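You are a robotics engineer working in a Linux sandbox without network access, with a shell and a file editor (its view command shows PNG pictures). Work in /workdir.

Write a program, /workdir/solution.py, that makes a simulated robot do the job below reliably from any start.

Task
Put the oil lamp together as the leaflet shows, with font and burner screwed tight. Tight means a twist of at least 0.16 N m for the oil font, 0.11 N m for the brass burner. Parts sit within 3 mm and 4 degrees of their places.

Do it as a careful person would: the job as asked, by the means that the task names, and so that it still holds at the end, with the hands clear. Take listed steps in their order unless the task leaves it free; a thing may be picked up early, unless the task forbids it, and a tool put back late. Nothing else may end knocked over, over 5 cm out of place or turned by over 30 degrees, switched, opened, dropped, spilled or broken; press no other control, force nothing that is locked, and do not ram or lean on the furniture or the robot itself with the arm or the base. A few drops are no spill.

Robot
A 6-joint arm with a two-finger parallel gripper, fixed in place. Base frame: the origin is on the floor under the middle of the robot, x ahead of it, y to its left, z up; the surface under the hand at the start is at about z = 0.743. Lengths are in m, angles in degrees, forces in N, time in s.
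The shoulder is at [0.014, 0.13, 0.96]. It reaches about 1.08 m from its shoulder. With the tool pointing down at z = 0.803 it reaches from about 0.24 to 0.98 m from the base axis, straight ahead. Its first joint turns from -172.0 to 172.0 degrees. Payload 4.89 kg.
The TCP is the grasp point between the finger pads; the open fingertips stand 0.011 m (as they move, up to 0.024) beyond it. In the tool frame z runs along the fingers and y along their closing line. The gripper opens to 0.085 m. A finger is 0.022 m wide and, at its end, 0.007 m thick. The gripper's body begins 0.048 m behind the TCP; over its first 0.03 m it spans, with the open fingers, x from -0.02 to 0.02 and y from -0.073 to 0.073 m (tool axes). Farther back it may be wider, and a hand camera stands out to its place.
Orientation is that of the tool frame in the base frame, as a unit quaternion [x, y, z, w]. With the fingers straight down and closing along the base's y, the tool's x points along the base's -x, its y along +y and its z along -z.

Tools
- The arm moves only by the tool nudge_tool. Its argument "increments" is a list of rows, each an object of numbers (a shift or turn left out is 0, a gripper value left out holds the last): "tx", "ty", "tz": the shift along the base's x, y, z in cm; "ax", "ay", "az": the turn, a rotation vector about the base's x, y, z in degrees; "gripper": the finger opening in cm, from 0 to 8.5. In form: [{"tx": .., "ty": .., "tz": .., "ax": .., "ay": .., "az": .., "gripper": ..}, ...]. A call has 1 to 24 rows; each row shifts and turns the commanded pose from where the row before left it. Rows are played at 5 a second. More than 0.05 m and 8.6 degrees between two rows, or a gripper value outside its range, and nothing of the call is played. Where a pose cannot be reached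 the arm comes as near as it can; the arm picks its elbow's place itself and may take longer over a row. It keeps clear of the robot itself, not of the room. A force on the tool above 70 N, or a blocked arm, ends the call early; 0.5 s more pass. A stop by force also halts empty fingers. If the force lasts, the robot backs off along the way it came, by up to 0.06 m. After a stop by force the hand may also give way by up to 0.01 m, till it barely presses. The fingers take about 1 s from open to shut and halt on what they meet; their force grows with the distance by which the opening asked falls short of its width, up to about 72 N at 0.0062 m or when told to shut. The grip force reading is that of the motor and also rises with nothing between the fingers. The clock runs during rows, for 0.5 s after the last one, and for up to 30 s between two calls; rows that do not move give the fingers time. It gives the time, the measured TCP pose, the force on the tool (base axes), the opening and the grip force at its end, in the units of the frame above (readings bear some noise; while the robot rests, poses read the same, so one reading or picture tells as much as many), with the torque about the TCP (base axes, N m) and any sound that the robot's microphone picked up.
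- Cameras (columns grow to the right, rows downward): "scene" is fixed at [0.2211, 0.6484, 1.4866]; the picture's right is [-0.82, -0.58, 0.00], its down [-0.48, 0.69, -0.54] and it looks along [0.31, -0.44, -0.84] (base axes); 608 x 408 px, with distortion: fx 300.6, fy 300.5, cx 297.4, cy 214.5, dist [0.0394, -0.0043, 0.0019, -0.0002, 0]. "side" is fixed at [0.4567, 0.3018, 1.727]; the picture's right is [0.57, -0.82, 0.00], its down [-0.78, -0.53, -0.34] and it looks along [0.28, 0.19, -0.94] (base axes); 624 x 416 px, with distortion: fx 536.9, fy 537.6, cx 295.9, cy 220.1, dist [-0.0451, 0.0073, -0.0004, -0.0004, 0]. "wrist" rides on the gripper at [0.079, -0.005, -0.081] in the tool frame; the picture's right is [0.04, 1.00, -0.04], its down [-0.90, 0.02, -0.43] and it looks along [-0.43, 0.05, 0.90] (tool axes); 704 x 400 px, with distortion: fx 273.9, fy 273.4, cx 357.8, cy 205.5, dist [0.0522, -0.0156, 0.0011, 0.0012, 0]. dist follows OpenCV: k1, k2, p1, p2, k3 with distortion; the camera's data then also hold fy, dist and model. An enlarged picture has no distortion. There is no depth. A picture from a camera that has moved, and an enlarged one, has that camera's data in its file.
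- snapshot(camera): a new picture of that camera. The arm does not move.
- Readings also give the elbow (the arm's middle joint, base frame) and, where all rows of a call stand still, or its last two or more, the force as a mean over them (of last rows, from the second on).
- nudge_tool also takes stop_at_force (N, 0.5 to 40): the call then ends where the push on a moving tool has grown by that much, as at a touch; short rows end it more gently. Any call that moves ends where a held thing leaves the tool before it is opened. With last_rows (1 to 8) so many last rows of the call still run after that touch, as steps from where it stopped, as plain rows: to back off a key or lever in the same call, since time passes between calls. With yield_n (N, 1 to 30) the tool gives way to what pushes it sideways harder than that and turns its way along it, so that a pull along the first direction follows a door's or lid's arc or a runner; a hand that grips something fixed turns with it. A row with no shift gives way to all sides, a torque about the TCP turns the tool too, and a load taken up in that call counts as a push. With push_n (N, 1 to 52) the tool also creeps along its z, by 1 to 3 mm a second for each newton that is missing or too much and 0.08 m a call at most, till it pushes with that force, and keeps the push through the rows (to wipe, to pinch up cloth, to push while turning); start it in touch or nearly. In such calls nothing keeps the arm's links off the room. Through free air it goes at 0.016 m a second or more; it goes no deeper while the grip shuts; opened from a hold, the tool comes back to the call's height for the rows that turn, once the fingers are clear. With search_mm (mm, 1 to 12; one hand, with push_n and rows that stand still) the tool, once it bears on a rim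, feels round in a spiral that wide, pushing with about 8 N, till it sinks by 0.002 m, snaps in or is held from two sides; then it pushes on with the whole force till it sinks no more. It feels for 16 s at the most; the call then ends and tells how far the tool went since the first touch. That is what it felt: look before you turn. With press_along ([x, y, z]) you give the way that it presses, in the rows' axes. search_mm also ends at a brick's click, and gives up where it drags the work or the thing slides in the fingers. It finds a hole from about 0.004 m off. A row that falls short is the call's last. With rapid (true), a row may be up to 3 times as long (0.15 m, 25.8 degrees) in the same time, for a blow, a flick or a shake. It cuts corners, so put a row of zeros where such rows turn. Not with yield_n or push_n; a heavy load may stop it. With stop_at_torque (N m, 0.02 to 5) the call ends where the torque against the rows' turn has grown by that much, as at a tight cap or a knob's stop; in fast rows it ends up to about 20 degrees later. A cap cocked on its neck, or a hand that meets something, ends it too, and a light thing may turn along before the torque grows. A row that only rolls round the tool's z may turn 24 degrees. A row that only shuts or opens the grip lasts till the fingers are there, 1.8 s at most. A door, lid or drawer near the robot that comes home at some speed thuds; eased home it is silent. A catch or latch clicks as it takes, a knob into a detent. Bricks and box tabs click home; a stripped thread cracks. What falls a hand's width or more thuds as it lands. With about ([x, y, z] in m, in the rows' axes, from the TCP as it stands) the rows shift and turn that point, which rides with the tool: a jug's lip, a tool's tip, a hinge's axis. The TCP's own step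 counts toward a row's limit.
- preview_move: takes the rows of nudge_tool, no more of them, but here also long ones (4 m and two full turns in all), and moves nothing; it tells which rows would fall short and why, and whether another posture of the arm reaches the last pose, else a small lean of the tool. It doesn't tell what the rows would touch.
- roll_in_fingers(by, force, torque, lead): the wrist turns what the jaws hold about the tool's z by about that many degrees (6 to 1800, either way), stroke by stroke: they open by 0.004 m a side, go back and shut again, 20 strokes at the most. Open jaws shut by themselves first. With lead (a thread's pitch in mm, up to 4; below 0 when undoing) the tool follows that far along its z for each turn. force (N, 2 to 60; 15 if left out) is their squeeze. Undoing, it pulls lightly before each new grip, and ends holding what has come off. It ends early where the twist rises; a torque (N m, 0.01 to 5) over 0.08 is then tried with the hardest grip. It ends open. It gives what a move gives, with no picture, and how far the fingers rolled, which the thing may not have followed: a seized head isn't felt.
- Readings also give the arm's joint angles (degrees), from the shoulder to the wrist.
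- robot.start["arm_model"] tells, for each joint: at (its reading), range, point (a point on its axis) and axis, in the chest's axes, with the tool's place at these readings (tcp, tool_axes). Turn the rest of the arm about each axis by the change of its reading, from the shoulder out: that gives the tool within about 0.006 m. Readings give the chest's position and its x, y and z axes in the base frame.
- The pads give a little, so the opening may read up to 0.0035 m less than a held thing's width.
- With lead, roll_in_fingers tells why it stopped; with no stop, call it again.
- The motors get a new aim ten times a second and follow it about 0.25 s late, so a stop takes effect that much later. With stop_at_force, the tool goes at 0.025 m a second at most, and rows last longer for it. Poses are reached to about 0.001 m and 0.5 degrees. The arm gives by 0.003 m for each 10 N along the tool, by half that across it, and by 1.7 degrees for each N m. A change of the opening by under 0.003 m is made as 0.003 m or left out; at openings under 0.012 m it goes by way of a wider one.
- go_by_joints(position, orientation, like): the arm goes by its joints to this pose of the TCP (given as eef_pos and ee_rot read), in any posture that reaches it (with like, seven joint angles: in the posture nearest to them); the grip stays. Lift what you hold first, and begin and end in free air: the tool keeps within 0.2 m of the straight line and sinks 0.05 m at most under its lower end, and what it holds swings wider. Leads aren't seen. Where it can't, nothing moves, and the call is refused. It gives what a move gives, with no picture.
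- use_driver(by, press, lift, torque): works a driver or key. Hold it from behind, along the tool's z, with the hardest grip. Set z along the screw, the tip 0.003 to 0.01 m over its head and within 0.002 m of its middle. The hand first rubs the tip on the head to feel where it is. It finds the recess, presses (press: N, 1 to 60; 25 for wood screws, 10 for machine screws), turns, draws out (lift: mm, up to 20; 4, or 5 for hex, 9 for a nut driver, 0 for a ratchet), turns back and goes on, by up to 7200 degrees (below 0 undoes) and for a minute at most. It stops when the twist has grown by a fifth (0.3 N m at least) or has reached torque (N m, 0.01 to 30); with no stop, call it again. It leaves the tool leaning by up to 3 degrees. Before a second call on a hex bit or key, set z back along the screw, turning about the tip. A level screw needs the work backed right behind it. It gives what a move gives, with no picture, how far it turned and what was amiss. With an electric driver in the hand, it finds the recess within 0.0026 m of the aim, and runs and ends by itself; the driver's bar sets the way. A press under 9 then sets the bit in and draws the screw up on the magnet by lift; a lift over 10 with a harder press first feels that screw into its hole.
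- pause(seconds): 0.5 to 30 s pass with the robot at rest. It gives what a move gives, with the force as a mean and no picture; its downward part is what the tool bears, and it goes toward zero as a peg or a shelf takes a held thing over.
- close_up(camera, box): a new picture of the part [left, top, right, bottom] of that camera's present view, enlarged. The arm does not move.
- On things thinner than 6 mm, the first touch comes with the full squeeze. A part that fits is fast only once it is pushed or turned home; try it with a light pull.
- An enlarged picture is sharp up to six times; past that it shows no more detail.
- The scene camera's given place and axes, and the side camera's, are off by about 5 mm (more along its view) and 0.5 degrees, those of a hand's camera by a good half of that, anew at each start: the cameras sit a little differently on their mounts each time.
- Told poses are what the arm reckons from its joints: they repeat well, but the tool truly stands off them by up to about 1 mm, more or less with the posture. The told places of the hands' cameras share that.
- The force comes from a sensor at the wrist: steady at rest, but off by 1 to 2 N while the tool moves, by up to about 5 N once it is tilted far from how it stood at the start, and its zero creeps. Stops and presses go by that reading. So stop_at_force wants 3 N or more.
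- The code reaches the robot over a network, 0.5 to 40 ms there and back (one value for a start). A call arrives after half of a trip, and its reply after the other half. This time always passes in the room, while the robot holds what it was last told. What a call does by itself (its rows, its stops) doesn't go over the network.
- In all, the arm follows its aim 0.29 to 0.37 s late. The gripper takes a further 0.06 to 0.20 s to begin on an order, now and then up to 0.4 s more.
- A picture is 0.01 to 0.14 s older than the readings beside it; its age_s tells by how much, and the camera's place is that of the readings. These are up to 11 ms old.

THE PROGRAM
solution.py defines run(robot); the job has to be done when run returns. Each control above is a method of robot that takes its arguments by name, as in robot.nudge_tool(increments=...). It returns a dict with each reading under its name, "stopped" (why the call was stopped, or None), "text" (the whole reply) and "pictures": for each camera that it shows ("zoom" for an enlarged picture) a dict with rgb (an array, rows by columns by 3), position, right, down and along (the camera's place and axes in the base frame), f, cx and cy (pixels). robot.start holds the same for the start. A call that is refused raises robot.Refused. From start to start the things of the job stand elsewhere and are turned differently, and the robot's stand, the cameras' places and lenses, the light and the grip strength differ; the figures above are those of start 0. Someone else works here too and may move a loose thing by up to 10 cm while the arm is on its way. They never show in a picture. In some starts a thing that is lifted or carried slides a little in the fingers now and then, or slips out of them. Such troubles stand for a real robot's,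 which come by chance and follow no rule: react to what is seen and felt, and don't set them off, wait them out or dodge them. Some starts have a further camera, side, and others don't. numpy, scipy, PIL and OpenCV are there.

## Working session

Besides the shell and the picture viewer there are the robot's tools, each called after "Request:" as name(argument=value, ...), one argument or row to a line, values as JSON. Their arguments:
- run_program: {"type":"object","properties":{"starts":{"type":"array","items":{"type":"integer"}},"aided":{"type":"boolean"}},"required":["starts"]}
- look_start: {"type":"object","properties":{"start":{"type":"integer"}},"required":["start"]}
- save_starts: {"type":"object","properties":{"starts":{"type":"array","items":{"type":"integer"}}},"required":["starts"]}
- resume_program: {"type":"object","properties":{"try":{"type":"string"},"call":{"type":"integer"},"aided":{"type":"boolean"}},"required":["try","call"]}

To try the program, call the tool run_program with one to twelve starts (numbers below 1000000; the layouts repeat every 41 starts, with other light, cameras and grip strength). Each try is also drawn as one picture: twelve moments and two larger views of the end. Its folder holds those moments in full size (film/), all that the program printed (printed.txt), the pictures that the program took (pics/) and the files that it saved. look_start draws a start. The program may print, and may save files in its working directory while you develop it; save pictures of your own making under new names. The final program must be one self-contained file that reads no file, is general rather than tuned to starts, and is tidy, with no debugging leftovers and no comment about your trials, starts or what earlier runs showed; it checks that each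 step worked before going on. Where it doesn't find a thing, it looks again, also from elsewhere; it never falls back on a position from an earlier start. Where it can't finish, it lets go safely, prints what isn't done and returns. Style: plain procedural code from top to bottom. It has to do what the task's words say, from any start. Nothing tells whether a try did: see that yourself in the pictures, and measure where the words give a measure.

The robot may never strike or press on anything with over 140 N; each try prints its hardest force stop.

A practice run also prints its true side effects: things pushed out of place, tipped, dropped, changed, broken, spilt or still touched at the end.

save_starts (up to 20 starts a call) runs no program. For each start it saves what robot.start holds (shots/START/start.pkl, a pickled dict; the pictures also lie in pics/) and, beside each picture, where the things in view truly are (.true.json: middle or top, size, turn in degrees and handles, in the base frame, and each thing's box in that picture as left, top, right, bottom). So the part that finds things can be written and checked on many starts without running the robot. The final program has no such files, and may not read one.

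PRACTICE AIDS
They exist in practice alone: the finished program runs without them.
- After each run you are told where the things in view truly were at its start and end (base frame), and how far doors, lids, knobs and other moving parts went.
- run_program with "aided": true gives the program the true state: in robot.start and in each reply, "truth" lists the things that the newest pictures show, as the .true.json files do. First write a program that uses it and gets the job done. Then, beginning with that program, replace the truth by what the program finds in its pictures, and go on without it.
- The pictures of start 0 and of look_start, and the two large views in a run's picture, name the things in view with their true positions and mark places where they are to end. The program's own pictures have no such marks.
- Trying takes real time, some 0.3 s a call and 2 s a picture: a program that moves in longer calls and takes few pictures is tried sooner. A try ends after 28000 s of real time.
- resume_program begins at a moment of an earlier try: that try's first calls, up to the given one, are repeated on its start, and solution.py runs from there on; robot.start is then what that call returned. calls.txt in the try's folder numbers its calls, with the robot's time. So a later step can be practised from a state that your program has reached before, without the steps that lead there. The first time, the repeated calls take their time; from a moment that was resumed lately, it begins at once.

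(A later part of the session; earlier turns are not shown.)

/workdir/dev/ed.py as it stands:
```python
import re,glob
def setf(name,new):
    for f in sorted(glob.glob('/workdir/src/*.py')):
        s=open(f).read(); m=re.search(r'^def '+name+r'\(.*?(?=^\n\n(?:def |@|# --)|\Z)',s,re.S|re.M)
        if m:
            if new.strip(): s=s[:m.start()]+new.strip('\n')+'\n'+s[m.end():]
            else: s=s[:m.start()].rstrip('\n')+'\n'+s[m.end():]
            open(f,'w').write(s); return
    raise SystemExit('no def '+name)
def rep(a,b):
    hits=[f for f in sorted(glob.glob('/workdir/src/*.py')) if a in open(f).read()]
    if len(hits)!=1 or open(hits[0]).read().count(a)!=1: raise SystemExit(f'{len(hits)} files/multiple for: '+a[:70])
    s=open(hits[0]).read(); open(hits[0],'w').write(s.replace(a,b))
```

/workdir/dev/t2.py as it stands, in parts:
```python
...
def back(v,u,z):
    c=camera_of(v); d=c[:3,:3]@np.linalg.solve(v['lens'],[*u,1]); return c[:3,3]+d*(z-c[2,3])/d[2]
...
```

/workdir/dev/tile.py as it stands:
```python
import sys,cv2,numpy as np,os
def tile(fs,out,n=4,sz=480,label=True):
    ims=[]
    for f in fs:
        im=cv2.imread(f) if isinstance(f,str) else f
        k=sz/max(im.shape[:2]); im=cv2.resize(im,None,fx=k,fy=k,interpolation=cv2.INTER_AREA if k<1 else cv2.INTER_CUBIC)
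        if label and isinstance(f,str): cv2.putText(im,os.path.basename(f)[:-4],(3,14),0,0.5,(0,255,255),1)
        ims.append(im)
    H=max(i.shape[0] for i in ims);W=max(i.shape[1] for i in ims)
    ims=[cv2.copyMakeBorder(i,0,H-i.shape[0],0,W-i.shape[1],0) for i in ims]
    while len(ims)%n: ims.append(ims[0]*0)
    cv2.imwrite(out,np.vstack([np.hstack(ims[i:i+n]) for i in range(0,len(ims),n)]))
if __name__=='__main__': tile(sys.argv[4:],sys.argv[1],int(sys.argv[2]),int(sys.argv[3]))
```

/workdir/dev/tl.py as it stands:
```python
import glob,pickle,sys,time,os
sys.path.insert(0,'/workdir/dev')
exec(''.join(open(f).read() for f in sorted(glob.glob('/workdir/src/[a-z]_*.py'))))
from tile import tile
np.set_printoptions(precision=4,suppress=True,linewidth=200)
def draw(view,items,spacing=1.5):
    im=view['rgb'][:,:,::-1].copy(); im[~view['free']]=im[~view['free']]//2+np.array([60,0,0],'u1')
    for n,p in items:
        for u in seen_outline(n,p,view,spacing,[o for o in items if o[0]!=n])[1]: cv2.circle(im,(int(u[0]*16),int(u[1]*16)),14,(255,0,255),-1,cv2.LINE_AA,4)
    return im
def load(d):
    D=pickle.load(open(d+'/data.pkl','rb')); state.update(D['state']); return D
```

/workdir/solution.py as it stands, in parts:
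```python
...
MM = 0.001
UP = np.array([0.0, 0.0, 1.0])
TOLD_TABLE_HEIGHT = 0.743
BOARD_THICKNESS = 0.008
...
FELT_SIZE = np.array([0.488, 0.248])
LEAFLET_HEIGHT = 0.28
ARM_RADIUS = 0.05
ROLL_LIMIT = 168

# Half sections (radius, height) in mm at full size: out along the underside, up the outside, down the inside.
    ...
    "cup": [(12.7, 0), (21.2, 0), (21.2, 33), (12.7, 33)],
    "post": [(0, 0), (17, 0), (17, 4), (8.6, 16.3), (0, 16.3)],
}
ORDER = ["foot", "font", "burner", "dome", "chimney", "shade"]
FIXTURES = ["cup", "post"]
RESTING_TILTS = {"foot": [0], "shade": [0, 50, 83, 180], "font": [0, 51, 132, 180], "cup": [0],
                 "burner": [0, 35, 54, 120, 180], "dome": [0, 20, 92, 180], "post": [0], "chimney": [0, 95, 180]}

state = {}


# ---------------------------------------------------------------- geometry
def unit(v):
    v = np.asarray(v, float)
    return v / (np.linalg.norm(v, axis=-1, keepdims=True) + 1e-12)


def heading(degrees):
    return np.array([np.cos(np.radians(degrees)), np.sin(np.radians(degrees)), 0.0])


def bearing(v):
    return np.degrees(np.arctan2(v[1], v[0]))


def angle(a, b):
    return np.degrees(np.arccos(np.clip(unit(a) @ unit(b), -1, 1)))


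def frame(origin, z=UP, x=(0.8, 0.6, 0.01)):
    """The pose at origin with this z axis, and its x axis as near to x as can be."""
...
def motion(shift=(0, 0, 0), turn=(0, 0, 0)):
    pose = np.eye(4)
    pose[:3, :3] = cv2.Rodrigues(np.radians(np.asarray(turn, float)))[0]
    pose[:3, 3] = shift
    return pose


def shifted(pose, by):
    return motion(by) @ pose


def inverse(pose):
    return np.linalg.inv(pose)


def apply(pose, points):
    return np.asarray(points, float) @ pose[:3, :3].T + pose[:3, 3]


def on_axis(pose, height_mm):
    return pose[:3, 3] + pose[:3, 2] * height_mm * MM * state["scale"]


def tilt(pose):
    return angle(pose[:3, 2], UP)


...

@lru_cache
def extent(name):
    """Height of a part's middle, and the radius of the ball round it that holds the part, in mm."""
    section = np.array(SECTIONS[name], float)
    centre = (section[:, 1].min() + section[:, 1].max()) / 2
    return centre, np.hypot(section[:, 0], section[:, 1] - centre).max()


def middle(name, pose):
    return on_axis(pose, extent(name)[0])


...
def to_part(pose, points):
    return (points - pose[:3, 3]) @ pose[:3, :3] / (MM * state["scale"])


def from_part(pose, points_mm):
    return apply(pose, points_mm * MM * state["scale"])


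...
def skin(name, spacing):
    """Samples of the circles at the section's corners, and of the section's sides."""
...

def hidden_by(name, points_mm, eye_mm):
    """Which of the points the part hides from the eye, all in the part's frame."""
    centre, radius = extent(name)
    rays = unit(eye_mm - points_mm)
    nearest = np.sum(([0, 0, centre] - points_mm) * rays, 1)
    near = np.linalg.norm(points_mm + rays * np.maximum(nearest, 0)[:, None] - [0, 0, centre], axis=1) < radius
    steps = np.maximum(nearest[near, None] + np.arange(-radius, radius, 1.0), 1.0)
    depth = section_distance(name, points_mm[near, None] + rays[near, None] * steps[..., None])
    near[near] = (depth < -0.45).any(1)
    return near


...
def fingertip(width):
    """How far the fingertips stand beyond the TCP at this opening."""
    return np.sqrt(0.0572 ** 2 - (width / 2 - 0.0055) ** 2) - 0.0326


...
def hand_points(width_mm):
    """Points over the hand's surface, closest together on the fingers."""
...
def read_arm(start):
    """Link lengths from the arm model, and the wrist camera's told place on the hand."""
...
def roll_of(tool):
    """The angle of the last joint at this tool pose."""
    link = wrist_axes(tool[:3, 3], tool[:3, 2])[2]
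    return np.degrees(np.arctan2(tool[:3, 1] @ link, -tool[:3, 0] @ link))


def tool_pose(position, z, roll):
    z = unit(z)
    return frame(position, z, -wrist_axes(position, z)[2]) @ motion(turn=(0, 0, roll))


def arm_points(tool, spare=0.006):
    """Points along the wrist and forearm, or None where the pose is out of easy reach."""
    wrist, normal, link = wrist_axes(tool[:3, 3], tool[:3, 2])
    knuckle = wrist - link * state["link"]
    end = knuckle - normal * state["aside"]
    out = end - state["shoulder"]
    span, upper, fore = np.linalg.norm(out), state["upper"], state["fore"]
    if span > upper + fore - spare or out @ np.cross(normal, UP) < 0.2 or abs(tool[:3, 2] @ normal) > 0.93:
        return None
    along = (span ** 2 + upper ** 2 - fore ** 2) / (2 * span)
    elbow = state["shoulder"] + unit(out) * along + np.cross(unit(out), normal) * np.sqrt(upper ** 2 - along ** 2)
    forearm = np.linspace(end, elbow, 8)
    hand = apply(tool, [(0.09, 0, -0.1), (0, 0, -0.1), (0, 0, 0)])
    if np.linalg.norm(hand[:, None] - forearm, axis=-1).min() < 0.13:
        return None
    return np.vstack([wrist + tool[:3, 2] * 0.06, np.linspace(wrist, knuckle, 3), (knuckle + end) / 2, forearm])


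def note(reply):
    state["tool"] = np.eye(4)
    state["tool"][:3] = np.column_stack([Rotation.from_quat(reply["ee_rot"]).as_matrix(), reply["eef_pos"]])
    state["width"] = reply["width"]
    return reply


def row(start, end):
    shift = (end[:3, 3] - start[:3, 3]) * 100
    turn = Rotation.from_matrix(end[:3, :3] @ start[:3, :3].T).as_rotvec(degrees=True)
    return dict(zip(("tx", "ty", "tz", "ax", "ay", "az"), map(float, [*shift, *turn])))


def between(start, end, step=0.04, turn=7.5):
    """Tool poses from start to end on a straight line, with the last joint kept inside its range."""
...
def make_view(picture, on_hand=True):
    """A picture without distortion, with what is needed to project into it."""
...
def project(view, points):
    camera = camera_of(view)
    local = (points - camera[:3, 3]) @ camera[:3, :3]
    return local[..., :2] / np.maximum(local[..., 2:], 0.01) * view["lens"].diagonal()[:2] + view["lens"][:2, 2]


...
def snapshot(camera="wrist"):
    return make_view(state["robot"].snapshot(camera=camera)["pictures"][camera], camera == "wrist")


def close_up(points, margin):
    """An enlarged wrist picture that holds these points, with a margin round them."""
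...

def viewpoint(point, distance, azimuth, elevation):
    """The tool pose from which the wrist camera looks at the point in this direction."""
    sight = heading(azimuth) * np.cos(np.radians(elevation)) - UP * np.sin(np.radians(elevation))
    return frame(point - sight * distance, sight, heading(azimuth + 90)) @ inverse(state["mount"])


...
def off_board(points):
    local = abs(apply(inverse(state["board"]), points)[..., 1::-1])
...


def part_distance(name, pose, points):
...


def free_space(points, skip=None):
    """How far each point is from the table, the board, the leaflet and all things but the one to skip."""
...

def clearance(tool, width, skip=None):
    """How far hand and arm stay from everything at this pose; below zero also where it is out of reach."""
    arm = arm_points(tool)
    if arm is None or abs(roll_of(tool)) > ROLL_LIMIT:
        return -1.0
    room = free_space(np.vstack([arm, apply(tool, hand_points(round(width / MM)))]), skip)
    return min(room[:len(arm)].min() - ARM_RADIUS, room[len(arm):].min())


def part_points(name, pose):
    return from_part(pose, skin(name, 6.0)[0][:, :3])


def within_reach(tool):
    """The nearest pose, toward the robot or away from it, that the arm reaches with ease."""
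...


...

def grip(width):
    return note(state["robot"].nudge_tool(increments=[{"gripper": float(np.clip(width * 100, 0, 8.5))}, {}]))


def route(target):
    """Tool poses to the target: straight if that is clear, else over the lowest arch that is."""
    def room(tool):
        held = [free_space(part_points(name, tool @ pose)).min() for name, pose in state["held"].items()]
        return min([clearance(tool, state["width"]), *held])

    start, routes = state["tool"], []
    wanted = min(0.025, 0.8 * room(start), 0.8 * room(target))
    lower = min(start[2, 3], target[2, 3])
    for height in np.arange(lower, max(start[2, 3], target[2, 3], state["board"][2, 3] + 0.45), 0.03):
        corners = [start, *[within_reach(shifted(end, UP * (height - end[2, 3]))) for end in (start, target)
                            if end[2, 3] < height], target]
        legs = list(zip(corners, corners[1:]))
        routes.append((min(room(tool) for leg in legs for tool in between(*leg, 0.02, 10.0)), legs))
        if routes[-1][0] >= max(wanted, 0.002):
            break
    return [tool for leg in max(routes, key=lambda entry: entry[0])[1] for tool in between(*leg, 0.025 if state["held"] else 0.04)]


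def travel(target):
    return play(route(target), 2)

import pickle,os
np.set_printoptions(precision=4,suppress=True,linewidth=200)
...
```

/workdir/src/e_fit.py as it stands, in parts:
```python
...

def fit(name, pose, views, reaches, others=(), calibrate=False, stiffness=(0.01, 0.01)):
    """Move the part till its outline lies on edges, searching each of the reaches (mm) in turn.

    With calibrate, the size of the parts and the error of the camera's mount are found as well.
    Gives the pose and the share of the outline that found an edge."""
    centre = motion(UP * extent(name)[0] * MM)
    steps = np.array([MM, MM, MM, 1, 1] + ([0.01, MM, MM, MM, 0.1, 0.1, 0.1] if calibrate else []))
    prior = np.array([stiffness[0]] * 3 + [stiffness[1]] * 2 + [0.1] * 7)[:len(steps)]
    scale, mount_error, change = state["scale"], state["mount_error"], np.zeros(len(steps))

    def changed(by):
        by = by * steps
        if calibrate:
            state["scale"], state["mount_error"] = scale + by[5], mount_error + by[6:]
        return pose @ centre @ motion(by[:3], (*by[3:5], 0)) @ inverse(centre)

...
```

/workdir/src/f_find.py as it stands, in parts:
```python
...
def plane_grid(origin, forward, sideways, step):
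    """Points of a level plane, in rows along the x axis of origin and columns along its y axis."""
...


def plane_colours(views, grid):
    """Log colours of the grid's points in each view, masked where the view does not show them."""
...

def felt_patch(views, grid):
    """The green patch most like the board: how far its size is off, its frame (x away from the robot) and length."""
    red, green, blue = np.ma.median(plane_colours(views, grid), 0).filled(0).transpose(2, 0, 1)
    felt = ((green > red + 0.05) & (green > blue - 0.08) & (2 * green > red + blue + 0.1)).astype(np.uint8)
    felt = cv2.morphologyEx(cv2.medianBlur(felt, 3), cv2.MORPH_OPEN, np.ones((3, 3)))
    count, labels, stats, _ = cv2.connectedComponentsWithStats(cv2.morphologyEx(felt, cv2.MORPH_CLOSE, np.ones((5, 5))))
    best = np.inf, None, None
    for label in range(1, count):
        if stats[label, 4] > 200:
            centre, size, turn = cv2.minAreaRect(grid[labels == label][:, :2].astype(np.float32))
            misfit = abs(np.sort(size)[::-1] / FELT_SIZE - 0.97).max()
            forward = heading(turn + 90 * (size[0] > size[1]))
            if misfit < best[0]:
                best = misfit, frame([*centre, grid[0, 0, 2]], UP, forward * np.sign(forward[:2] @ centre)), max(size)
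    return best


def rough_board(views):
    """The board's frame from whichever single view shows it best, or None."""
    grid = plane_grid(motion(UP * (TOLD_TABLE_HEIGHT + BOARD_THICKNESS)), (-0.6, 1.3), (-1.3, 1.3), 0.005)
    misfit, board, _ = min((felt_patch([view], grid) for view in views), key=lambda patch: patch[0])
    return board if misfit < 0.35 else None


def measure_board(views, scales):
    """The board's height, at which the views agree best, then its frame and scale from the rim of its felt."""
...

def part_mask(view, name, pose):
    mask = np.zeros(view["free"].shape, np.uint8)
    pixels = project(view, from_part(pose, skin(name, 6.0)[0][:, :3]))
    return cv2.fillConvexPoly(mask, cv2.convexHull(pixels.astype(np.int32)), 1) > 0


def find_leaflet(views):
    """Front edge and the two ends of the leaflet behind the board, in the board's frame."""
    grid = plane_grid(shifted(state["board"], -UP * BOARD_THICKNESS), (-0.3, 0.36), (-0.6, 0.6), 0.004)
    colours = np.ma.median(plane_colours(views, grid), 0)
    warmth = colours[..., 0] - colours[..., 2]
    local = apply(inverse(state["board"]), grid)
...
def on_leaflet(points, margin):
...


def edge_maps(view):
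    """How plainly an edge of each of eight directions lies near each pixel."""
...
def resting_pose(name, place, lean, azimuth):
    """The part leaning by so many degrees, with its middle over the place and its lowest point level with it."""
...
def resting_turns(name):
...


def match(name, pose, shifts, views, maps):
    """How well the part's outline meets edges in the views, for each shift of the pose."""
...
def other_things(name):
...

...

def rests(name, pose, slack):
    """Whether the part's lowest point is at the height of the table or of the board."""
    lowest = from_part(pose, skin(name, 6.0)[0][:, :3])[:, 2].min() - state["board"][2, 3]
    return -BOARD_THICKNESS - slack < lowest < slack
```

```bash
cd /workdir && python3 - <<'EOF'
import sys; sys.path.insert(0,'/workdir/dev')
from ed import *
rep('''    "post": [(0, 0), (17, 0), (17, 4), (8.6, 16.3), (0, 16.3)],
''','''    "post": [(0, 0), (17, 0), (17, 4), (8.6, 16.3), (0, 16.3)],
    "pin": [(0, 0), (5, 0), (5, 10), (0, 10)],
''')
rep('''FIXTURES = ["cup", "post"]
''','')
rep('''
state = {}
''','''# The share of a part's outline that must lie on edges in close-ups for the part to count as found.
LEAST_SHARE = {"foot": 0.35, "font": 0.45, "burner": 0.42, "dome": 0.5, "chimney": 0.27, "shade": 0.4}
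# Bands to grip a part across: radius and height of the band's edge in mm, and the side of that edge the pads are on.
BANDS = {"foot": [(20.1, 27, 1)], "font": [(18.9, 56.5, 1), (18, 10.5, -1)], "burner": [(26.3, 51, 1), (12.3, 29, -1)],
         "dome": [(16.5, 6, 1), (16.5, 2.5, 1), (16.5, 15, -1)], "chimney": [(18.3, 96, 1), (26, 27, 1), (21.6, 16, -1)],
         "shade": [(31.7, 7.5, -1)]}
# What each part goes on, and heights over that in mm: where it sits, where it is let go and where it begins to enter.
SEATS = {"font": ("foot", 37, 40.8, 49), "burner": ("font", 36.2, 40, 67), "dome": ("burner", 45.3, 60, 63),
         "chimney": ("burner", 45.3, 45.3, 69), "shade": ("burner", 45.3, 45.3, 172)}
SCREWED = ["font", "burner"]
TIGHT_TWIST = 0.26

state = {}


class Mishap(Exception):
    """A step did not go as planned."""
''')
rep('LEAFLET_HEIGHT = 0.28\n','LEAFLET_HEIGHT = 0.28\nOVER_LOOSE_PARTS = 0.14\nHALF_PAD = 0.011\n')
setf('viewpoint','''
def viewpoint(point, distance, azimuth, elevation, spin=0):
    """The tool pose from which the wrist camera sees the point in this direction, clear of the fingers."""
    sight = heading(azimuth) * np.cos(np.radians(elevation)) - UP * np.sin(np.radians(elevation))
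    camera = frame(point - sight * distance, sight, heading(azimuth + 90))
    return camera @ motion(turn=(0, 0, spin)) @ motion(turn=(-9, 0, 0)) @ inverse(state["mount"])
''')
setf('felt_patch','''
def felt_patch(view):
    """The green patch most like the board: how far its size is off, and its frame with x away from the robot."""
    grid = plane_grid(motion(UP * (TOLD_TABLE_HEIGHT + BOARD_THICKNESS)), (-0.6, 1.3), (-1.3, 1.3), 0.005)
    red, green, blue = plane_colours([view], grid)[0].filled(0).transpose(2, 0, 1)
    felt = ((green > red + 0.05) & (green > blue - 0.08) & (2 * green > red + blue + 0.1)).astype(np.uint8)
    felt = cv2.morphologyEx(cv2.medianBlur(felt, 3), cv2.MORPH_OPEN, np.ones((3, 3)))
    count, labels, stats, _ = cv2.connectedComponentsWithStats(cv2.morphologyEx(felt, cv2.MORPH_CLOSE, np.ones((5, 5))))
    best = np.inf, None
    for label in range(1, count):
        if stats[label, 4] > 200:
            centre, size, turn = cv2.minAreaRect(grid[labels == label][:, :2].astype(np.float32))
            misfit = abs(np.sort(size)[::-1] / FELT_SIZE - 0.97).max()
            forward = heading(turn + 90 * (size[0] > size[1]))
            if misfit < best[0] and np.hypot(*centre) < 1.15:
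                best = misfit, frame([*centre, grid[0, 0, 2]], UP, forward * np.sign(forward[:2] @ centre))
    return best
''')
setf('rough_board','')
setf('part_mask','''
def part_mask(view, name, pose):
    hull = cv2.convexHull(project(view, part_points(name, pose)).astype(np.int32))
    return cv2.fillConvexPoly(np.zeros(view["free"].shape, np.uint8), hull, 1) > 0


def blue_mask(view):
    """Where the picture shows something blue, which no part of the lamp is."""
    red, green, blue = np.log(cv2.blur(view["rgb"], (5, 5)) + 10.0).transpose(2, 0, 1)
    return cv2.morphologyEx(((blue > red + 0.35) & (blue > green)).astype(np.uint8), cv2.MORPH_CLOSE, np.ones((9, 9))) > 0
''')
setf('part_points','')
rep('''def hidden_by(''','''def part_points(name, pose):
    return from_part(pose, skin(name, 6.0)[0][:, :3])


def hidden_by(''')
setf('search','''
def rests(name, pose, slack):
    """Whether the part's lowest point is at the height of the table or of the board."""
    return -BOARD_THICKNESS - slack < part_points(name, pose)[:, 2].min() - state["board"][2, 3] < slack


def search(name, views):
    """Yields likely poses of a loose part anywhere round the board, trying the likeliest places first."""
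    others = other_things(name)
    maps = []
    for view in views:
        taken = [~view["free"], blue_mask(view)] + [part_mask(view, *thing) for thing in others if thing[0] != "chimney"]
        free = cv2.dilate(np.any(taken, 0).astype(np.uint8), np.ones((3, 3))) == 0
        maps.append((edge_maps(view) * free, free))
    shifts = plane_grid(frame((0, 0, 0), UP, state["board"][:3, 0]), (-0.03, 0.031), (-0.03, 0.031), 0.003).reshape(-1, 3)
    tiles = plane_grid(shifted(state["board"], -UP * 0.002), (-0.42, 0.31), (-0.42, 0.43), 0.06).reshape(-1, 3)
    tiles = tiles[~on_leaflet(tiles, -0.02)]
    tiles[off_board(tiles) > 0.02, 2] -= 0.006

    def best_in(tile, turn):
        pose = resting_pose(name, tile, *turn)
        scores = match(name, pose, shifts, views, maps) * ~on_leaflet(tile + shifts, 0.005)
        return scores.max(), shifted(pose, shifts[scores.argmax()])

    def variety(tile):
        levels = []
        for view, (edges, free) in zip(views, maps):
            column, line = project(view, tile + UP * 0.02 + shifts * 1.6).astype(int).clip(0, np.array(free.shape)[::-1] - 1).T
            if free[line, column].mean() > 0.3:
                levels.append(np.sort(np.maximum(edges[:, line, column] - 0.15, 0).mean(1))[2])
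        return np.median(levels) if levels else 0

    promise = np.array([(best_in(tile, (0, 0))[0], variety(tile)) for tile in tiles])
    tiles = tiles[list(dict.fromkeys(np.argsort(-promise, axis=0).ravel()))]
    found = []
    for batch, least in (tiles[:6], 0.27), (tiles[6:30], 0.23), (tiles[30:], 0.12):
        kept = []
        for _, pose in sorted((best_in(tile, turn) for tile in batch for turn in resting_turns(name)), key=lambda hit: -hit[0]):
            if len(kept) < 8 and sum(apart(name, pose, other) < 0.03 for other in kept) < 4:
                kept.append(pose)
        fitted = [fit(name, pose, views, (6, 5, 4, 3, 2, 2), others, stiffness=0.05)[0] for pose in kept]
        found += [(match(name, pose, np.zeros((1, 3)), views, maps)[0], pose) for pose in fitted if rests(name, pose, 0.006)]
        found.sort(key=lambda hit: -hit[0])
        while found and found[0][0] > least * (0.7 if name == "chimney" else 1):
            log("  candidate", name, round(found[0][0], 2), middle(name, found[0][1]), round(tilt(found[0][1])), least)
            yield found[0][1]
            found = [hit for hit in found if moved(name, hit[1], found[0][1]) > 0.008]
''')
s=open('/workdir/src/f_find.py').read(); i=s.rindex('\n\ndef rests'); open('/workdir/src/f_find.py','w').write(s[:i]+'''

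def find_pin(views):
    """The small wooden pin on the board: the palest spot on the felt that no other thing explains."""
    grid = plane_grid(shifted(state["board"], UP * 0.006), (-0.1, 0.1), (-0.21, 0.21), 0.002)
    red = np.ma.median(plane_colours(views, grid)[..., 0], 0).filled(0)
    points = grid.reshape(-1, 3)
    alone = np.all([part_distance(*thing, points) > 0.012 for thing in other_things("pin")], 0)
    spots = (cv2.GaussianBlur(red, (0, 0), 1) - cv2.GaussianBlur(red, (0, 0), 3)).ravel() * alone
    return frame(points[spots.argmax()] - UP * 0.006)
''')
rep('''@lru_cache
def distance_table(''','''def apart(name, pose, other):
    return np.linalg.norm(middle(name, pose) - middle(name, other))


def moved(name, pose, other):
    """How far the ends of a part's axis lie apart in the two poses, at the most."""
    return max(np.linalg.norm(on_axis(pose, height) - on_axis(other, height)) for height in (0, 2 * extent(name)[0]))


@lru_cache
def distance_table(''')
rep('stiffness=(0.01, 0.01)','stiffness=0.01')
rep('[stiffness[0]] * 3 + [stiffness[1]] * 2','[stiffness] * 5')
open('/workdir/src/e_fit.py','a').write('''

def best_fit(name, guess, views, stiffness=0.01):
    """The fit from the guess, unless one from a leaning or shifted start is clearly better."""
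    centre = motion(UP * extent(name)[0] * MM)
    nudges = [motion(turn=heading(azimuth) * 18) for azimuth in range(0, 360, 90)]
    nudges += [motion(shift * 0.008) for shift in np.vstack([np.eye(3), -np.eye(3)])]
    starts = [guess] + [guess @ centre @ nudge @ inverse(centre) for nudge in nudges]
    fits = [fit(name, start, views, FINE_REACHES, other_things(name), stiffness=stiffness) for start in starts]
    best = max(fits, key=lambda entry: entry[1])
    return best if best[1] > fits[0][1] + 0.02 else fits[0]
''')
rep('ORDER = [','FINE_REACHES = (6, 4, 3, 2, 1.5, 1, 1, 0.7, 0.7)\nORDER = [')
setf('play','''
def nudge(rows, **options):
    """Play rows. A stop that was not asked for is a mishap."""
    reply = note(state["robot"].nudge_tool(increments=rows, **options))
    log("   ", len(rows), options, brief(reply))
    if reply["stopped"] and "asked" not in reply["stopped"]:
        raise Mishap(reply["stopped"])
    return reply


def play(poses, rest=0, **options):
    """Go through the tool poses, then stand still for so many rows. Tells whether a touch stopped it."""
    chain = [state["tool"], *poses] + poses[-1:] * rest
    rows = [row(a, b) for a, b in zip(chain, chain[1:])]
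    return any(nudge(rows[first:first + 24], **options)["stopped"] for first in range(0, len(rows), 24))
''')
setf('slide','''
def slide(target, step=0.015, rest=2, **options):
    return play(between(state["tool"], target, step, 5.0), rest, **options)


def settle(target):
    """Go to a near pose as exactly as the arm can."""
    for _ in range(3):
        if np.linalg.norm(state["tool"][:3, 3] - target[:3, 3]) > 0.0004 or angle(state["tool"][:3, 2], target[:3, 2]) > 0.3:
            slide(target)
''')
setf('grip','''
def grip(width):
    return nudge([{"gripper": float(np.clip(width * 100, 0, 8.5))}, {}])
''')
setf('route','''
def route(target):
    """Tool poses to the target, over the lowest arch that is clear."""
    def room(tool):
        held = [free_space(part_points(name, tool @ pose)).min() for name, pose in state["held"].items()]
        return min([clearance(tool, state["width"], spare=0), *held])

    start, routes = state["tool"], []
    wanted = max(0.002, min(0.03, 0.8 * room(start), 0.8 * room(target)))
    for height in max(start[2, 3], target[2, 3]) + np.arange(0, 0.3, 0.03):
        corners = [start, *[within_reach(shifted(end, UP * (height - end[2, 3]))) for end in (start, target)
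                            if end[2, 3] < height], target]
        legs = list(zip(corners, corners[1:]))
        routes.append((min(room(tool) for leg in legs for tool in between(*leg, 0.02, 10.0)), legs))
        if routes[-1][0] >= wanted:
            break
    least, legs = max(routes, key=lambda entry: entry[0])
    if least < wanted:
        log("  TIGHT ROUTE", least, wanted)
    if least < min(0, room(start)) - 0.002:
        raise Mishap("there is no clear way for the arm")
    return [tool for leg in legs for tool in between(*leg, 0.025 if state["held"] else 0.04)]
''')
setf('travel','''
def travel(target):
    play(route(target), 2)
''')
rep('def clearance(tool, width, skip=None):','def clearance(tool, width, skip=None, spare=0.008):')
rep('    arm = arm_points(tool)\n','    arm = arm_points(tool, spare)\n')
rep('def arm_points(tool, spare=0.006):','def arm_points(tool, spare):')
EOF
cat > src/h_look.py <<'EOF'


# ---------------------------------------------------------------- looking

def find_board(pictures):
    """Look from high up toward where the start pictures show green felt, then all round, till the whole board shows."""
    hints = sorted((felt_patch(make_view(picture, camera == "wrist")) for camera, picture in pictures.items()),
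                   key=lambda patch: patch[0])
    places = [board[:3, 3] for misfit, board in hints if misfit < 0.5]
    ahead = bearing(state["tool"][:3, 3])
    places += [heading(ahead + turn) * 0.8 + UP * TOLD_TABLE_HEIGHT for turn in (0, 45, -45, -90, 90)]
    slide(within_reach(shifted(state["tool"], UP * (TOLD_TABLE_HEIGHT + 0.34 - state["tool"][2, 3]))), 0.04)
    for place in places:
        for _ in range(3):
            play(between(state["tool"], within_reach(viewpoint(place, 0.56, bearing(place), 62))), 2)
            misfit, board = felt_patch(snapshot())
            log("board", misfit, place, None if board is None else board[:3, 3])
            if misfit > 0.7:
                break
            if misfit < 0.2 and np.linalg.norm(board[:3, 3] - place) < 0.08:
                return board
            place = board[:3, 3]
    raise Mishap("the parts board is nowhere to be seen")


def survey():
    """Pictures of the board and the table round it, from six places."""
    views = []
    for *place, azimuth, elevation in [(-0.36, 0.05, 0.5, 0, 65), (-0.17, 0.2, 0.4, -20, 64), (-0.04, 0.1, 0.38, 0, 61),
                                       (-0.04, -0.12, 0.38, 0, 61), (-0.17, -0.22, 0.4, 20, 64), (-0.3, -0.12, 0.44, 0, 69)]:
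        centre = state["board"][:3, 3]
        travel(within_reach(viewpoint(apply(frame(centre, UP, centre), place), 0, bearing(centre) + azimuth, elevation)))
        views.append(snapshot())
    return views


def close_ups(name, directions):
    """Close-ups of a thing from about these azimuths and elevations, with the hand over all loose parts."""
    point, views = middle(name, state["things"][name]), []
    options = sorted(itertools.product(np.arange(0.21, 0.5, 0.03), (0, -8, 8, -16, -24), (0, -70, 70, -140, 140)),
                     key=lambda option: option[0] / 0.05 + abs(option[1]) / 8 + abs(option[2]) / 50)
    for azimuth, elevation in directions:
        for distance, steeper, spin in options:
            tool = viewpoint(point, distance, bearing(point - state["shoulder"]) + azimuth, elevation + steeper, spin)
            lowest = apply(tool, hand_points(round(state["width"] / MM)))[:, 2].min()
            if lowest > state["board"][2, 3] + OVER_LOOSE_PARTS and clearance(tool, state["width"]) > 0.04:
                travel(tool)
                views.append(close_up(point[None], extent(name)[1] * MM + 0.01))
                break
    return views


def calibrate():
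    """Find the parts' size and the error of the wrist camera's mount from close-ups all round the foot."""
    views = close_ups("foot", [(-100, 64), (0, 64), (100, 64), (140, 70), (0, 80), (20, 45)])
    before = state["scale"], state["mount_error"]
    state["things"]["foot"], share = fit("foot", state["things"]["foot"], views, (8, 6, *FINE_REACHES), calibrate=True)
    log("calibrate", round(share, 2), state["scale"], state["mount_error"], state["things"]["foot"][:3, 3], len(views))
    state["calibrated"] = share > LEAST_SHARE["foot"]
    if not state["calibrated"]:
        state["scale"], state["mount_error"] = before
    return state["calibrated"]


def locate(name):
    """Measure a part's pose from three close-ups. Tells whether it is about where it was thought to be."""
    views = close_ups(name, [(-45, 60), (0, 78), (45, 48)])
    pose, share = best_fit(name, state["things"][name], views)
    log("locate", name, round(share, 2), middle(name, pose), "tilt %.1f" % tilt(pose), "moved %.4f" % moved(name, pose, state["things"][name]), len(views), keep(name, views))
    if share > LEAST_SHARE[name]:
        state["things"][name] = pose
    return share > LEAST_SHARE[name]


def find(name, views):
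    """Search the pictures for a thing, and check the likely places from close by."""
    for pose in itertools.islice(search(name, views), 5):
        state["things"][name] = pose
        if name not in ORDER or (locate(name) if state["calibrated"] else calibrate()):
            return
        del state["things"][name]


def measure_room(views):
    """Find the board's exact place, the leaflet and the foot."""
    measure_board(views, np.arange(0.88, 1.08, 0.004))
    state["leaflet"] = find_leaflet(views)
    find("foot", views)
    if "foot" not in state["things"]:
        raise Mishap("the foot is nowhere to be seen")
    measure_board(views, [state["scale"]])
    state["leaflet"] = find_leaflet(views)
    log("room", state["board"][:3, 3], state["leaflet"])


def find_missing():
    views = survey()
    log("survey", keep("survey", views))
    if not state["calibrated"]:
        measure_room(views)
    for name in RESTING_TILTS:
        if name not in state["things"]:
            find(name, views)
    state["things"]["pin"] = find_pin(views)
    log("fixtures", *[to_part(state["board"], state["things"][n][:3, 3]).round() for n in ("cup", "post", "pin") if n in state["things"]])


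def glance(name, guess):
    """A part's pose from one close-up where the hand is, or None if it is not near the guess."""
    view = close_up(part_points(name, guess), 0.01)
    pose, share = best_fit(name, guess, [view], 0.3)
    log("glance", name, round(share, 2), "moved %.4f" % moved(name, pose, guess), (inverse(state["tool"]) @ pose)[:3, 2:].T.ravel(), keep(name, [view]))
    return pose if share > 0.75 * LEAST_SHARE[name] else None
EOF
cat > src/i_plan.py <<'EOF'


# ---------------------------------------------------------------- choosing grasps

def holds(name):
    """Ways to hold a part, as (cost, the part's pose in the tool frame, width, opening on the way there)."""
    grasps = []
    if name == "shade":
        for flip, pitch in itertools.product((90, -90), (0, -20, 20, -40, 40)):
            pad = motion(np.array([45.2, 0, 70]) * MM * state["scale"], (0, 205, 0))
            grasps.append((abs(pitch) / 20 - 3, pad @ motion(turn=(0, 0, flip)) @ motion(turn=(0, pitch, 0)), 0.004))
    for (rank, (radius, edge, side)), pitch in itertools.product(enumerate(BANDS[name]), range(-180, 180, 10)):
        slant = abs(np.sin(np.radians(pitch))) + abs(np.cos(np.radians(pitch)))
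        pad = motion(UP * (edge * MM * state["scale"] + side * HALF_PAD * slant), (0, 180 + pitch, 0))
        if name != "dome" or rank > 0 or abs(pitch) <= 10:
            grasps.append((rank + abs(pitch) / 50, pad, 2 * radius * MM * state["scale"]))
    found = []
    for cost, pad, width in grasps:
        in_hand = motion((0, 0, fingertip(width) - HALF_PAD)) @ inverse(pad)
        if min(part_distance(name, in_hand, hand_points(round(width / MM) + gap)).min() for gap in (4, 16)) > 0.0003:
            found += [(cost, in_hand, width, width + 0.016), (cost + 0.5, in_hand, width, width + 0.008)]
    return found


def best_tool(name, pose, in_hand, width, opening, rise):
    """The best tool pose, with its cost, to take or leave a part at this pose and to raise it from there."""
    best = np.inf, None
    for turn in range(0, 360, 10):
        tool = pose @ motion(turn=(0, 0, turn)) @ inverse(in_hand)
        lean = angle(tool[:3, 2], -UP)
        cost = (lean / 70) ** 2 + abs(roll_of(tool)) / 400 - 0.3 * tool[:2, 2] @ unit(tool[:2, 3])
        if lean < 105 and cost < best[0] and clearance(tool, width, name) > 0.0015:
            way = [tool @ motion((0, 0, -back)) for back in np.linspace(0, STAND_OFF, 5)]
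            way += [shifted(tool, UP * rise * share) for share in (0.3, 0.6, 1)]
            room = min(clearance(step, opening, name) for step in way)
            cost += max(0, 0.008 - room) / 0.008
            if room > 0.0015 and cost < best[0]:
                best = cost, tool
    return best


def picks(name):
    """All ways to take a part where it lies, as (cost, tool pose, hold), best first."""
    found = []
    for cost, *hold in holds(name):
        more, tool = best_tool(name, state["things"][name], *hold, LIFT)
        if tool is not None:
            found.append((cost + more, tool, hold))
    return sorted(found, key=lambda pick: pick[0])


def best_pick(name, choices, target, rise):
    """Of these ways to take a part, the best with which it can also be set down at the target, or None."""
    best = np.inf, None
    for cost, tool, (in_hand, width, opening) in choices:
        if cost - 0.3 < best[0]:
            cost += best_tool(name, target, in_hand, width, width + RELEASE, rise)[0]
            if cost < best[0]:
                best = cost, (tool, width, opening)
    return best[1]


def board_spots(name):
    """Free places on the board for a part, the roomiest and handiest first."""
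    spots = plane_grid(state["board"], (-0.12, 0.12), (-0.24, 0.24), 0.01).reshape(-1, 3)
    radius = extent(name)[1] * MM * state["scale"]
    column = spots + UP * np.arange(0.005, 0.12, 0.01)[:, None, None]
    room = np.min([part_distance(*thing, column).min(0) for thing in other_things(name)], 0) - radius
    merit = np.minimum(room, 0.04) - 0.2 * abs(np.linalg.norm((spots - state["shoulder"])[:, :2], axis=1) - 0.62)
    return [spots[i] for i in np.argsort(-merit) if room[i] > 0.002 and off_board(spots[i]) < -0.9 * radius]


def good_lamp_site(foot):
    """Whether the foot stands level where the hand can turn freely over it, with room for the font."""
    tools = [tool_pose(on_axis(foot, height), -UP, roll) for height in (118, 150, 215) for roll in range(-160, 161, 80)]
    return (tilt(foot) < 1.5 and all(clearance(tool, 0.055, "foot", 0.02) > 0.005 for tool in tools)
            and free_space(part_points("font", frame(on_axis(foot, SEATS["font"][1]))), "foot").min() > 0.005)
EOF
cat > src/j_work.py <<'EOF'


# ---------------------------------------------------------------- handling parts

def take(name, tool, width, opening):
    """Pick a part up with the tool at this pose, if a last look shows that it has stayed where it was."""
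    grip(opening)
    travel(tool @ motion((0, 0, -STAND_OFF)))
    pose = glance(name, state["things"][name])
    if pose is None or apart(name, pose, state["things"][name]) > 0.003:
        raise Mishap(f"the {name} is not where it was")
    if slide(tool, 0.005, stop_at_force=8):
        raise Mishap(f"the hand touched something on its way to the {name}")
    settle(tool)
    grip(0)
    if not max(width - 0.006, 0.0015) < state["width"] < width + 0.004:
        raise Mishap(f"the fingers did not close on the {name} as planned")
    state["held"] = {name: inverse(state["tool"]) @ state["things"].pop(name)}
    slide(shifted(state["tool"], UP * LIFT), 0.008)


def check_hold(name):
    """Measure how the part lies in the fingers now."""
    pose = glance(name, state["tool"] @ state["held"][name])
    if pose is None:
        raise Mishap(f"the {name} has shifted in the fingers")
    state["held"][name] = inverse(state["tool"]) @ pose


def holding_at(name, target):
    """The tool pose, nearest to the present one, at which the held part is at the target."""
    now = state["tool"] @ state["held"][name]
    return frame(target[:3, 3], target[:3, 2], now[:3, 0]) @ inverse(state["held"][name])


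def let_go(name):
    """Open the fingers a little and draw them back."""
    state["things"][name] = state["tool"] @ state["held"].pop(name)
    grip(state["width"] + RELEASE)
    slide(state["tool"] @ motion((0, 0, -STAND_OFF)), 0.008)


def set_down(name, target, rise):
    """Bring the held part over the target by rise, lower it till it touches down there, and let go."""
    def height():
        return (state["tool"] @ state["held"][name])[2, 3] - target[2, 3]

    check_hold(name)
    tool = best_tool(name, target, state["held"][name], state["width"], state["width"] + RELEASE, rise)[1]
    if tool is None:
        raise Mishap(f"the {name} cannot be set down as it is held")
    travel(shifted(tool, UP * rise))
    for attempt in range(3):
        check_hold(name)
        settle(holding_at(name, shifted(target, UP * height())))
        near = holding_at(name, shifted(target, UP * min(height(), 0.012)))
        if not slide(near, 0.005, 0, stop_at_force=5):
            slide(holding_at(name, shifted(target, -UP * 0.01)), 0.001, 0, stop_at_force=5)
        if height() > 0.0015:
            check_hold(name)
        log("down", name, attempt, "%.4f" % height(), (state["tool"] @ state["held"][name])[:2, 3] - target[:2, 3])
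        if height() > 0.0015 and attempt > 0:
            nudge([{}] * 5, push_n=6, search_mm=3, press_along=[0, 0, -1])
        if height() < 0.0015:
            if name == "dome":
                slide(shifted(state["tool"], UP * 0.001))
            return let_go(name)
        slide(shifted(state["tool"], UP * 0.005))
    raise Mishap(f"the {name} does not go down to its place")


def move_part(name, target, rise):
    """Take a part to the target. Where no one grasp does that, set it down handier first and take it anew."""
    for _ in range(4):
        choices = picks(name)
        pick = best_pick(name, choices, target, rise)
        log("plan", name, len(choices), pick and ("pitch %.0f lean %.0f roll %.0f" % (angle(pick[0][:3, 2], -state["things"][name][:3, 2]), angle(pick[0][:3, 2], -UP), roll_of(pick[0])), pick[1:]), keep("plan", []))
        if pick:
            take(name, *pick)
            return set_down(name, target, rise)
        for lean, spot, azimuth in itertools.product(RESTING_TILTS[name], board_spots(name)[:40:8], (180, 120, 240)):
            stage = resting_pose(name, spot, lean, bearing(spot) + azimuth)
            pick = best_pick(name, choices, stage, LIFT)
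            if pick:
                break
        else:
            break
        log("stage", name, lean, spot, azimuth)
        take(name, *pick)
        set_down(name, stage, LIFT)
        if not locate(name):
            raise Mishap(f"the {name} did not stay where it was set down")
    raise Mishap(f"the hand cannot get at the {name}")


def screw_tight(name):
    """Turn a part that sits on its thread, stroke by stroke, till the wrist feels the twist that makes it tight."""
    radius, edge, _ = BANDS[name][0]
    width = 2 * radius * MM * state["scale"]
    start = tool_pose(on_axis(state["things"][name], edge + 0.5) + UP * fingertip(width), -UP, -160)
    grip(width + 0.014)
    travel(shifted(start, UP * STAND_OFF))
    if slide(start, 0.005, stop_at_force=8):
        raise Mishap(f"the hand touched something on its way to the {name}")
    snug = tight = False
    for _ in range(8):
        grip(0)
        if snug:
            tight = any(nudge([{"az": -1.5}] * 3 + [{}] * 2, push_n=push)["wrist_torque"][2] > TIGHT_TWIST for push in range(6, 22))
        snug = not tight and nudge([{"az": -12.5}] * 24, push_n=4, stop_at_torque=0.1)["stopped"]
        grip(width + 0.014)
        if tight:
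            return slide(shifted(state["tool"], UP * STAND_OFF))
        nudge([{"tz": 0.3}] + [{"az": (roll_of(state["tool"]) + 160) / 16}] * 16 + [{}])
        settle(start)
    raise Mishap(f"the {name} does not come tight")


# ---------------------------------------------------------------- the job

def over_seat(name):
    """How far a part is over its seat, in mm; infinite if it is aside of it or crooked."""
    base, seat = SEATS[name][:2]
    pose, under = state["things"][name], state["things"][base]
    *aside, height = to_part(frame(under[:3, 3]), pose[:3, 3])
    log("over seat", name, np.round(aside, 1), "%.1f %.1f" % (height - seat, tilt(pose)))
    return abs(height - seat) if np.hypot(*aside) < 2.5 and tilt(pose) < 3 else np.inf


def site_foot():
    """Leave the foot where it is if the lamp can be built there, else set it at the nearest place where it can."""
    foot = state["things"]["foot"]
    if not good_lamp_site(foot):
        spots = sorted(board_spots("foot"), key=lambda spot: np.linalg.norm(spot - foot[:3, 3]))
        site = next((frame(spot) for spot in spots if good_lamp_site(frame(spot + heading(bearing(spot)) * 0.005))), None)
        if site is None:
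            raise Mishap("there is no free place to build the lamp")
        move_part("foot", site, LIFT)
        if not (locate("foot") and good_lamp_site(state["things"]["foot"])):
            raise Mishap("the foot does not stand well")


def add_part(name):
    """Put a part on the lamp, screw it tight if it has a thread, and check that it sits right."""
    base, seat, release, entry = SEATS[name]
    things, size = state["things"], MM * state["scale"]
    if over_seat(name) > (6 if name in SCREWED else 1.8):
        move_part(name, frame(things[base][:3, 3] + UP * release * size), (entry - release) * size + 0.014)
        if name == "dome":
            things[name] = frame(things[base][:3, 3] + UP * seat * size)
        if not locate(name) or over_seat(name) > 6:
            raise Mishap(f"the {name} did not stay on the {base}")
    if name in SCREWED:
        screw_tight(name)
        before = things[name]
        if not locate(name):
            raise Mishap(f"the {name} is not to be seen on the {base}")
        for lower in state["done"]:
            things[lower] = shifted(things[lower], (things[name] - before)[:3, 3] * [1, 1, 0])
    if over_seat(name) > 1.8:
        raise Mishap(f"the {name} does not sit right on the {base}")


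def free_hand():
    """Set down on the board whatever is still held, open the fingers and draw the hand back."""
    nudge([{}] * 5)
    for name in list(state["held"]):
        if state["width"] > 0.0015:
            set_aside(name)
        else:
            del state["held"][name]
    grip(state["width"] + RELEASE)
    if clearance(state["tool"], state["width"], spare=0) < 0.015:
        slide(within_reach(state["tool"] @ motion((0, 0, -STAND_OFF))), 0.008)


def set_aside(name):
    for lean, spot in itertools.product(RESTING_TILTS[name], board_spots(name)[:40:8]):
        place = resting_pose(name, spot + UP * 0.005, lean, bearing(spot) + 180)
        tool = best_tool(name, place, state["held"][name], state["width"], state["width"] + RELEASE, LIFT)[1]
        if tool is not None:
            travel(shifted(tool, UP * LIFT))
            break
    slide(shifted(state["tool"], UP * (state["board"][2, 3] - state["tool"][2, 3])), 0.003, 0, stop_at_force=5)
    let_go(name)


def take_stock():
    """After a mishap, look again at the top of the lamp and at every loose part, and forget what is gone."""
    things, done = state["things"], state["done"]
    while done and not (locate(done[-1]) and (done[-1] not in SEATS or over_seat(done[-1]) < 1.8)):
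        done.pop()
    for name in ORDER[len(done):]:
        if name in things and not locate(name):
            del things[name]


def build_lamp(pictures):
    if "board" not in state:
        state["board"] = find_board(pictures)
    else:
        free_hand()
        take_stock()
    if any(name not in state["things"] for name in ORDER):
        find_missing()
    for name in ORDER[len(state["done"]):]:
        if name not in state["things"]:
            raise Mishap(f"the {name} is nowhere to be seen")
        if name == "foot":
            site_foot()
        else:
            add_part(name)
        state["done"].append(name)


def run(robot):
    state.clear()
    state.update(robot=robot, scale=1.0, mount_error=np.zeros(6), calibrated=False, leaflet=(0.17, -0.6, 0.6),
                 things={}, held={}, done=[])
    read_arm(robot.start)
    for _ in range(4):
        try:
            build_lamp(robot.start["pictures"])
            print("The lamp is put together.")
            return
        except (Mishap, robot.Refused) as mishap:
            print(f"Looking again, since {mishap}")
            log("MISHAP", mishap, keep("mishap", []))
    print("Not done:", ", ".join(ORDER[len(state["done"]):]))
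EOF
python3 - <<'EOF'
import sys; sys.path.insert(0,'/workdir/dev')
from ed import *
rep('HALF_PAD = 0.011\n','HALF_PAD = 0.011\nSTAND_OFF = 0.045\nLIFT = 0.035\nRELEASE = 0.009\n')
EOF
cat > dev/common.py <<'EOF'


import pickle,os,time
np.set_printoptions(precision=4,suppress=True,linewidth=200)
_n=[0]
def log(*a):
    with open('log.txt','a') as f: print(*a,file=f)
def brief(r):
    extra=[l for l in r['text'].split('\n') if l.split(':')[0] not in ('time_s','eef_pos','ee_rot','ft_force','wrist_torque','width','finger_force','joint angles','elbow','chest position','chest axes','mean force',"joints allow a turn about the tool's z of")]
    return f"t{r['time_s']:.0f} c{time.process_time():.0f} p{np.array(r['eef_pos'])} F{np.round(r['ft_force'],1)} T{np.round(r['wrist_torque'],3)} w{r['width']:.4f} g{r['finger_force']} j6 {r['joint angles'][-1]} {' '.join(extra)[:150]}"
def slim(v): return {k:v[k] for k in ('lens','told','on_hand','tool')}|{'rgb':cv2.imencode('.png',v['rgb'])[1],'free':np.packbits(v['free'],-1)}
def keep(name,views):
    _n[0]+=1; tag=f'k{_n[0]:03d}'
    pickle.dump(dict(state={k:v for k,v in state.items() if k not in('robot','lens')},name=name,views=[slim(v) for v in views]),open(tag+'.pkl','wb')); return tag
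EOF
cat > dev/mk.sh <<'EOF'
cd /workdir && cat src/[a-z]_*.py dev/common.py > solution.py && python3 -c "import solution"
EOF
cat >> dev/tl.py <<'EOF'
def log(*a): print(*a)
def keep(*a): return ''
def kload(run,tag):
    D=pickle.load(open(glob.glob(f'/workdir/runs/{run}')[0]+f'/k{int(tag):03d}.pkl','rb')); state.update(D['state'])
    for v in D['views']:
        v['rgb']=cv2.imdecode(v['rgb'],1); v['free']=np.unpackbits(v['free'],-1)[:,:v['rgb'].shape[1]]>0
    return D['name'],D['views']
EOF
sh dev/mk.sh; df -h /workdir | tail -1; python3 - <<'EOF'
exec(open('/workdir/dev/tl.py').read())
D=pickle.load(open('runs/011_start1/s1.pkl','rb')); state.update(D['state']); state['held']={}
t=viewpoint(np.array([.7,.3,.75]),.25,0,60); v=dict(told=t@state['mount'],on_hand=False,lens=np.array([[274,0,352],[0,274,200],[0,0,1]])); print(project(v,np.array([.7,.3,.75])))
F=state['things']['foot']; print(good_lamp_site(F))
state['things']['font']=frame(on_axis(F,37))
for n in ORDER[2:]:
    t0=time.time(); base,seat,rel,ent=SEATS[n]; H=holds(n); C=picks(n); p=best_pick(n,C,frame(on_axis(state['things'][base],rel)),(ent-rel)*MM+.014)
    print(n,len(H),len(C),p and (angle(p[0][:3,2],-UP),roll_of(p[0]),p[1:]),time.time()-t0); state['things'][n]=frame(on_axis(state['things'][base],seat))
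EOF
```

```text
/dev/vda        252G  2.2G   80G   3% /
[352.     156.6027]
True
burner 76 32 (np.float64(0.00011459347208369784), np.float64(-2.9197946017400844), (np.float64(0.05228442837249693), np.float64(0.06828442837249693))) 0.992377758026123
dome 150 28 (np.float64(0.00011459347208369784), np.float64(-4.29824751765193), (np.float64(0.032802017800235714), np.float64(0.048802017800235714))) 3.231651544570923
chimney 164 46 (np.float64(0.00011459347208369784), np.float64(3.5447260618297), (np.float64(0.03638041974207961), np.float64(0.05238041974207961))) 1.6199281215667725
shade 46 4 (np.float64(25.000000000229374), np.float64(-6.293015881514097), (0.004, 0.02)) 0.7821073532104492
```

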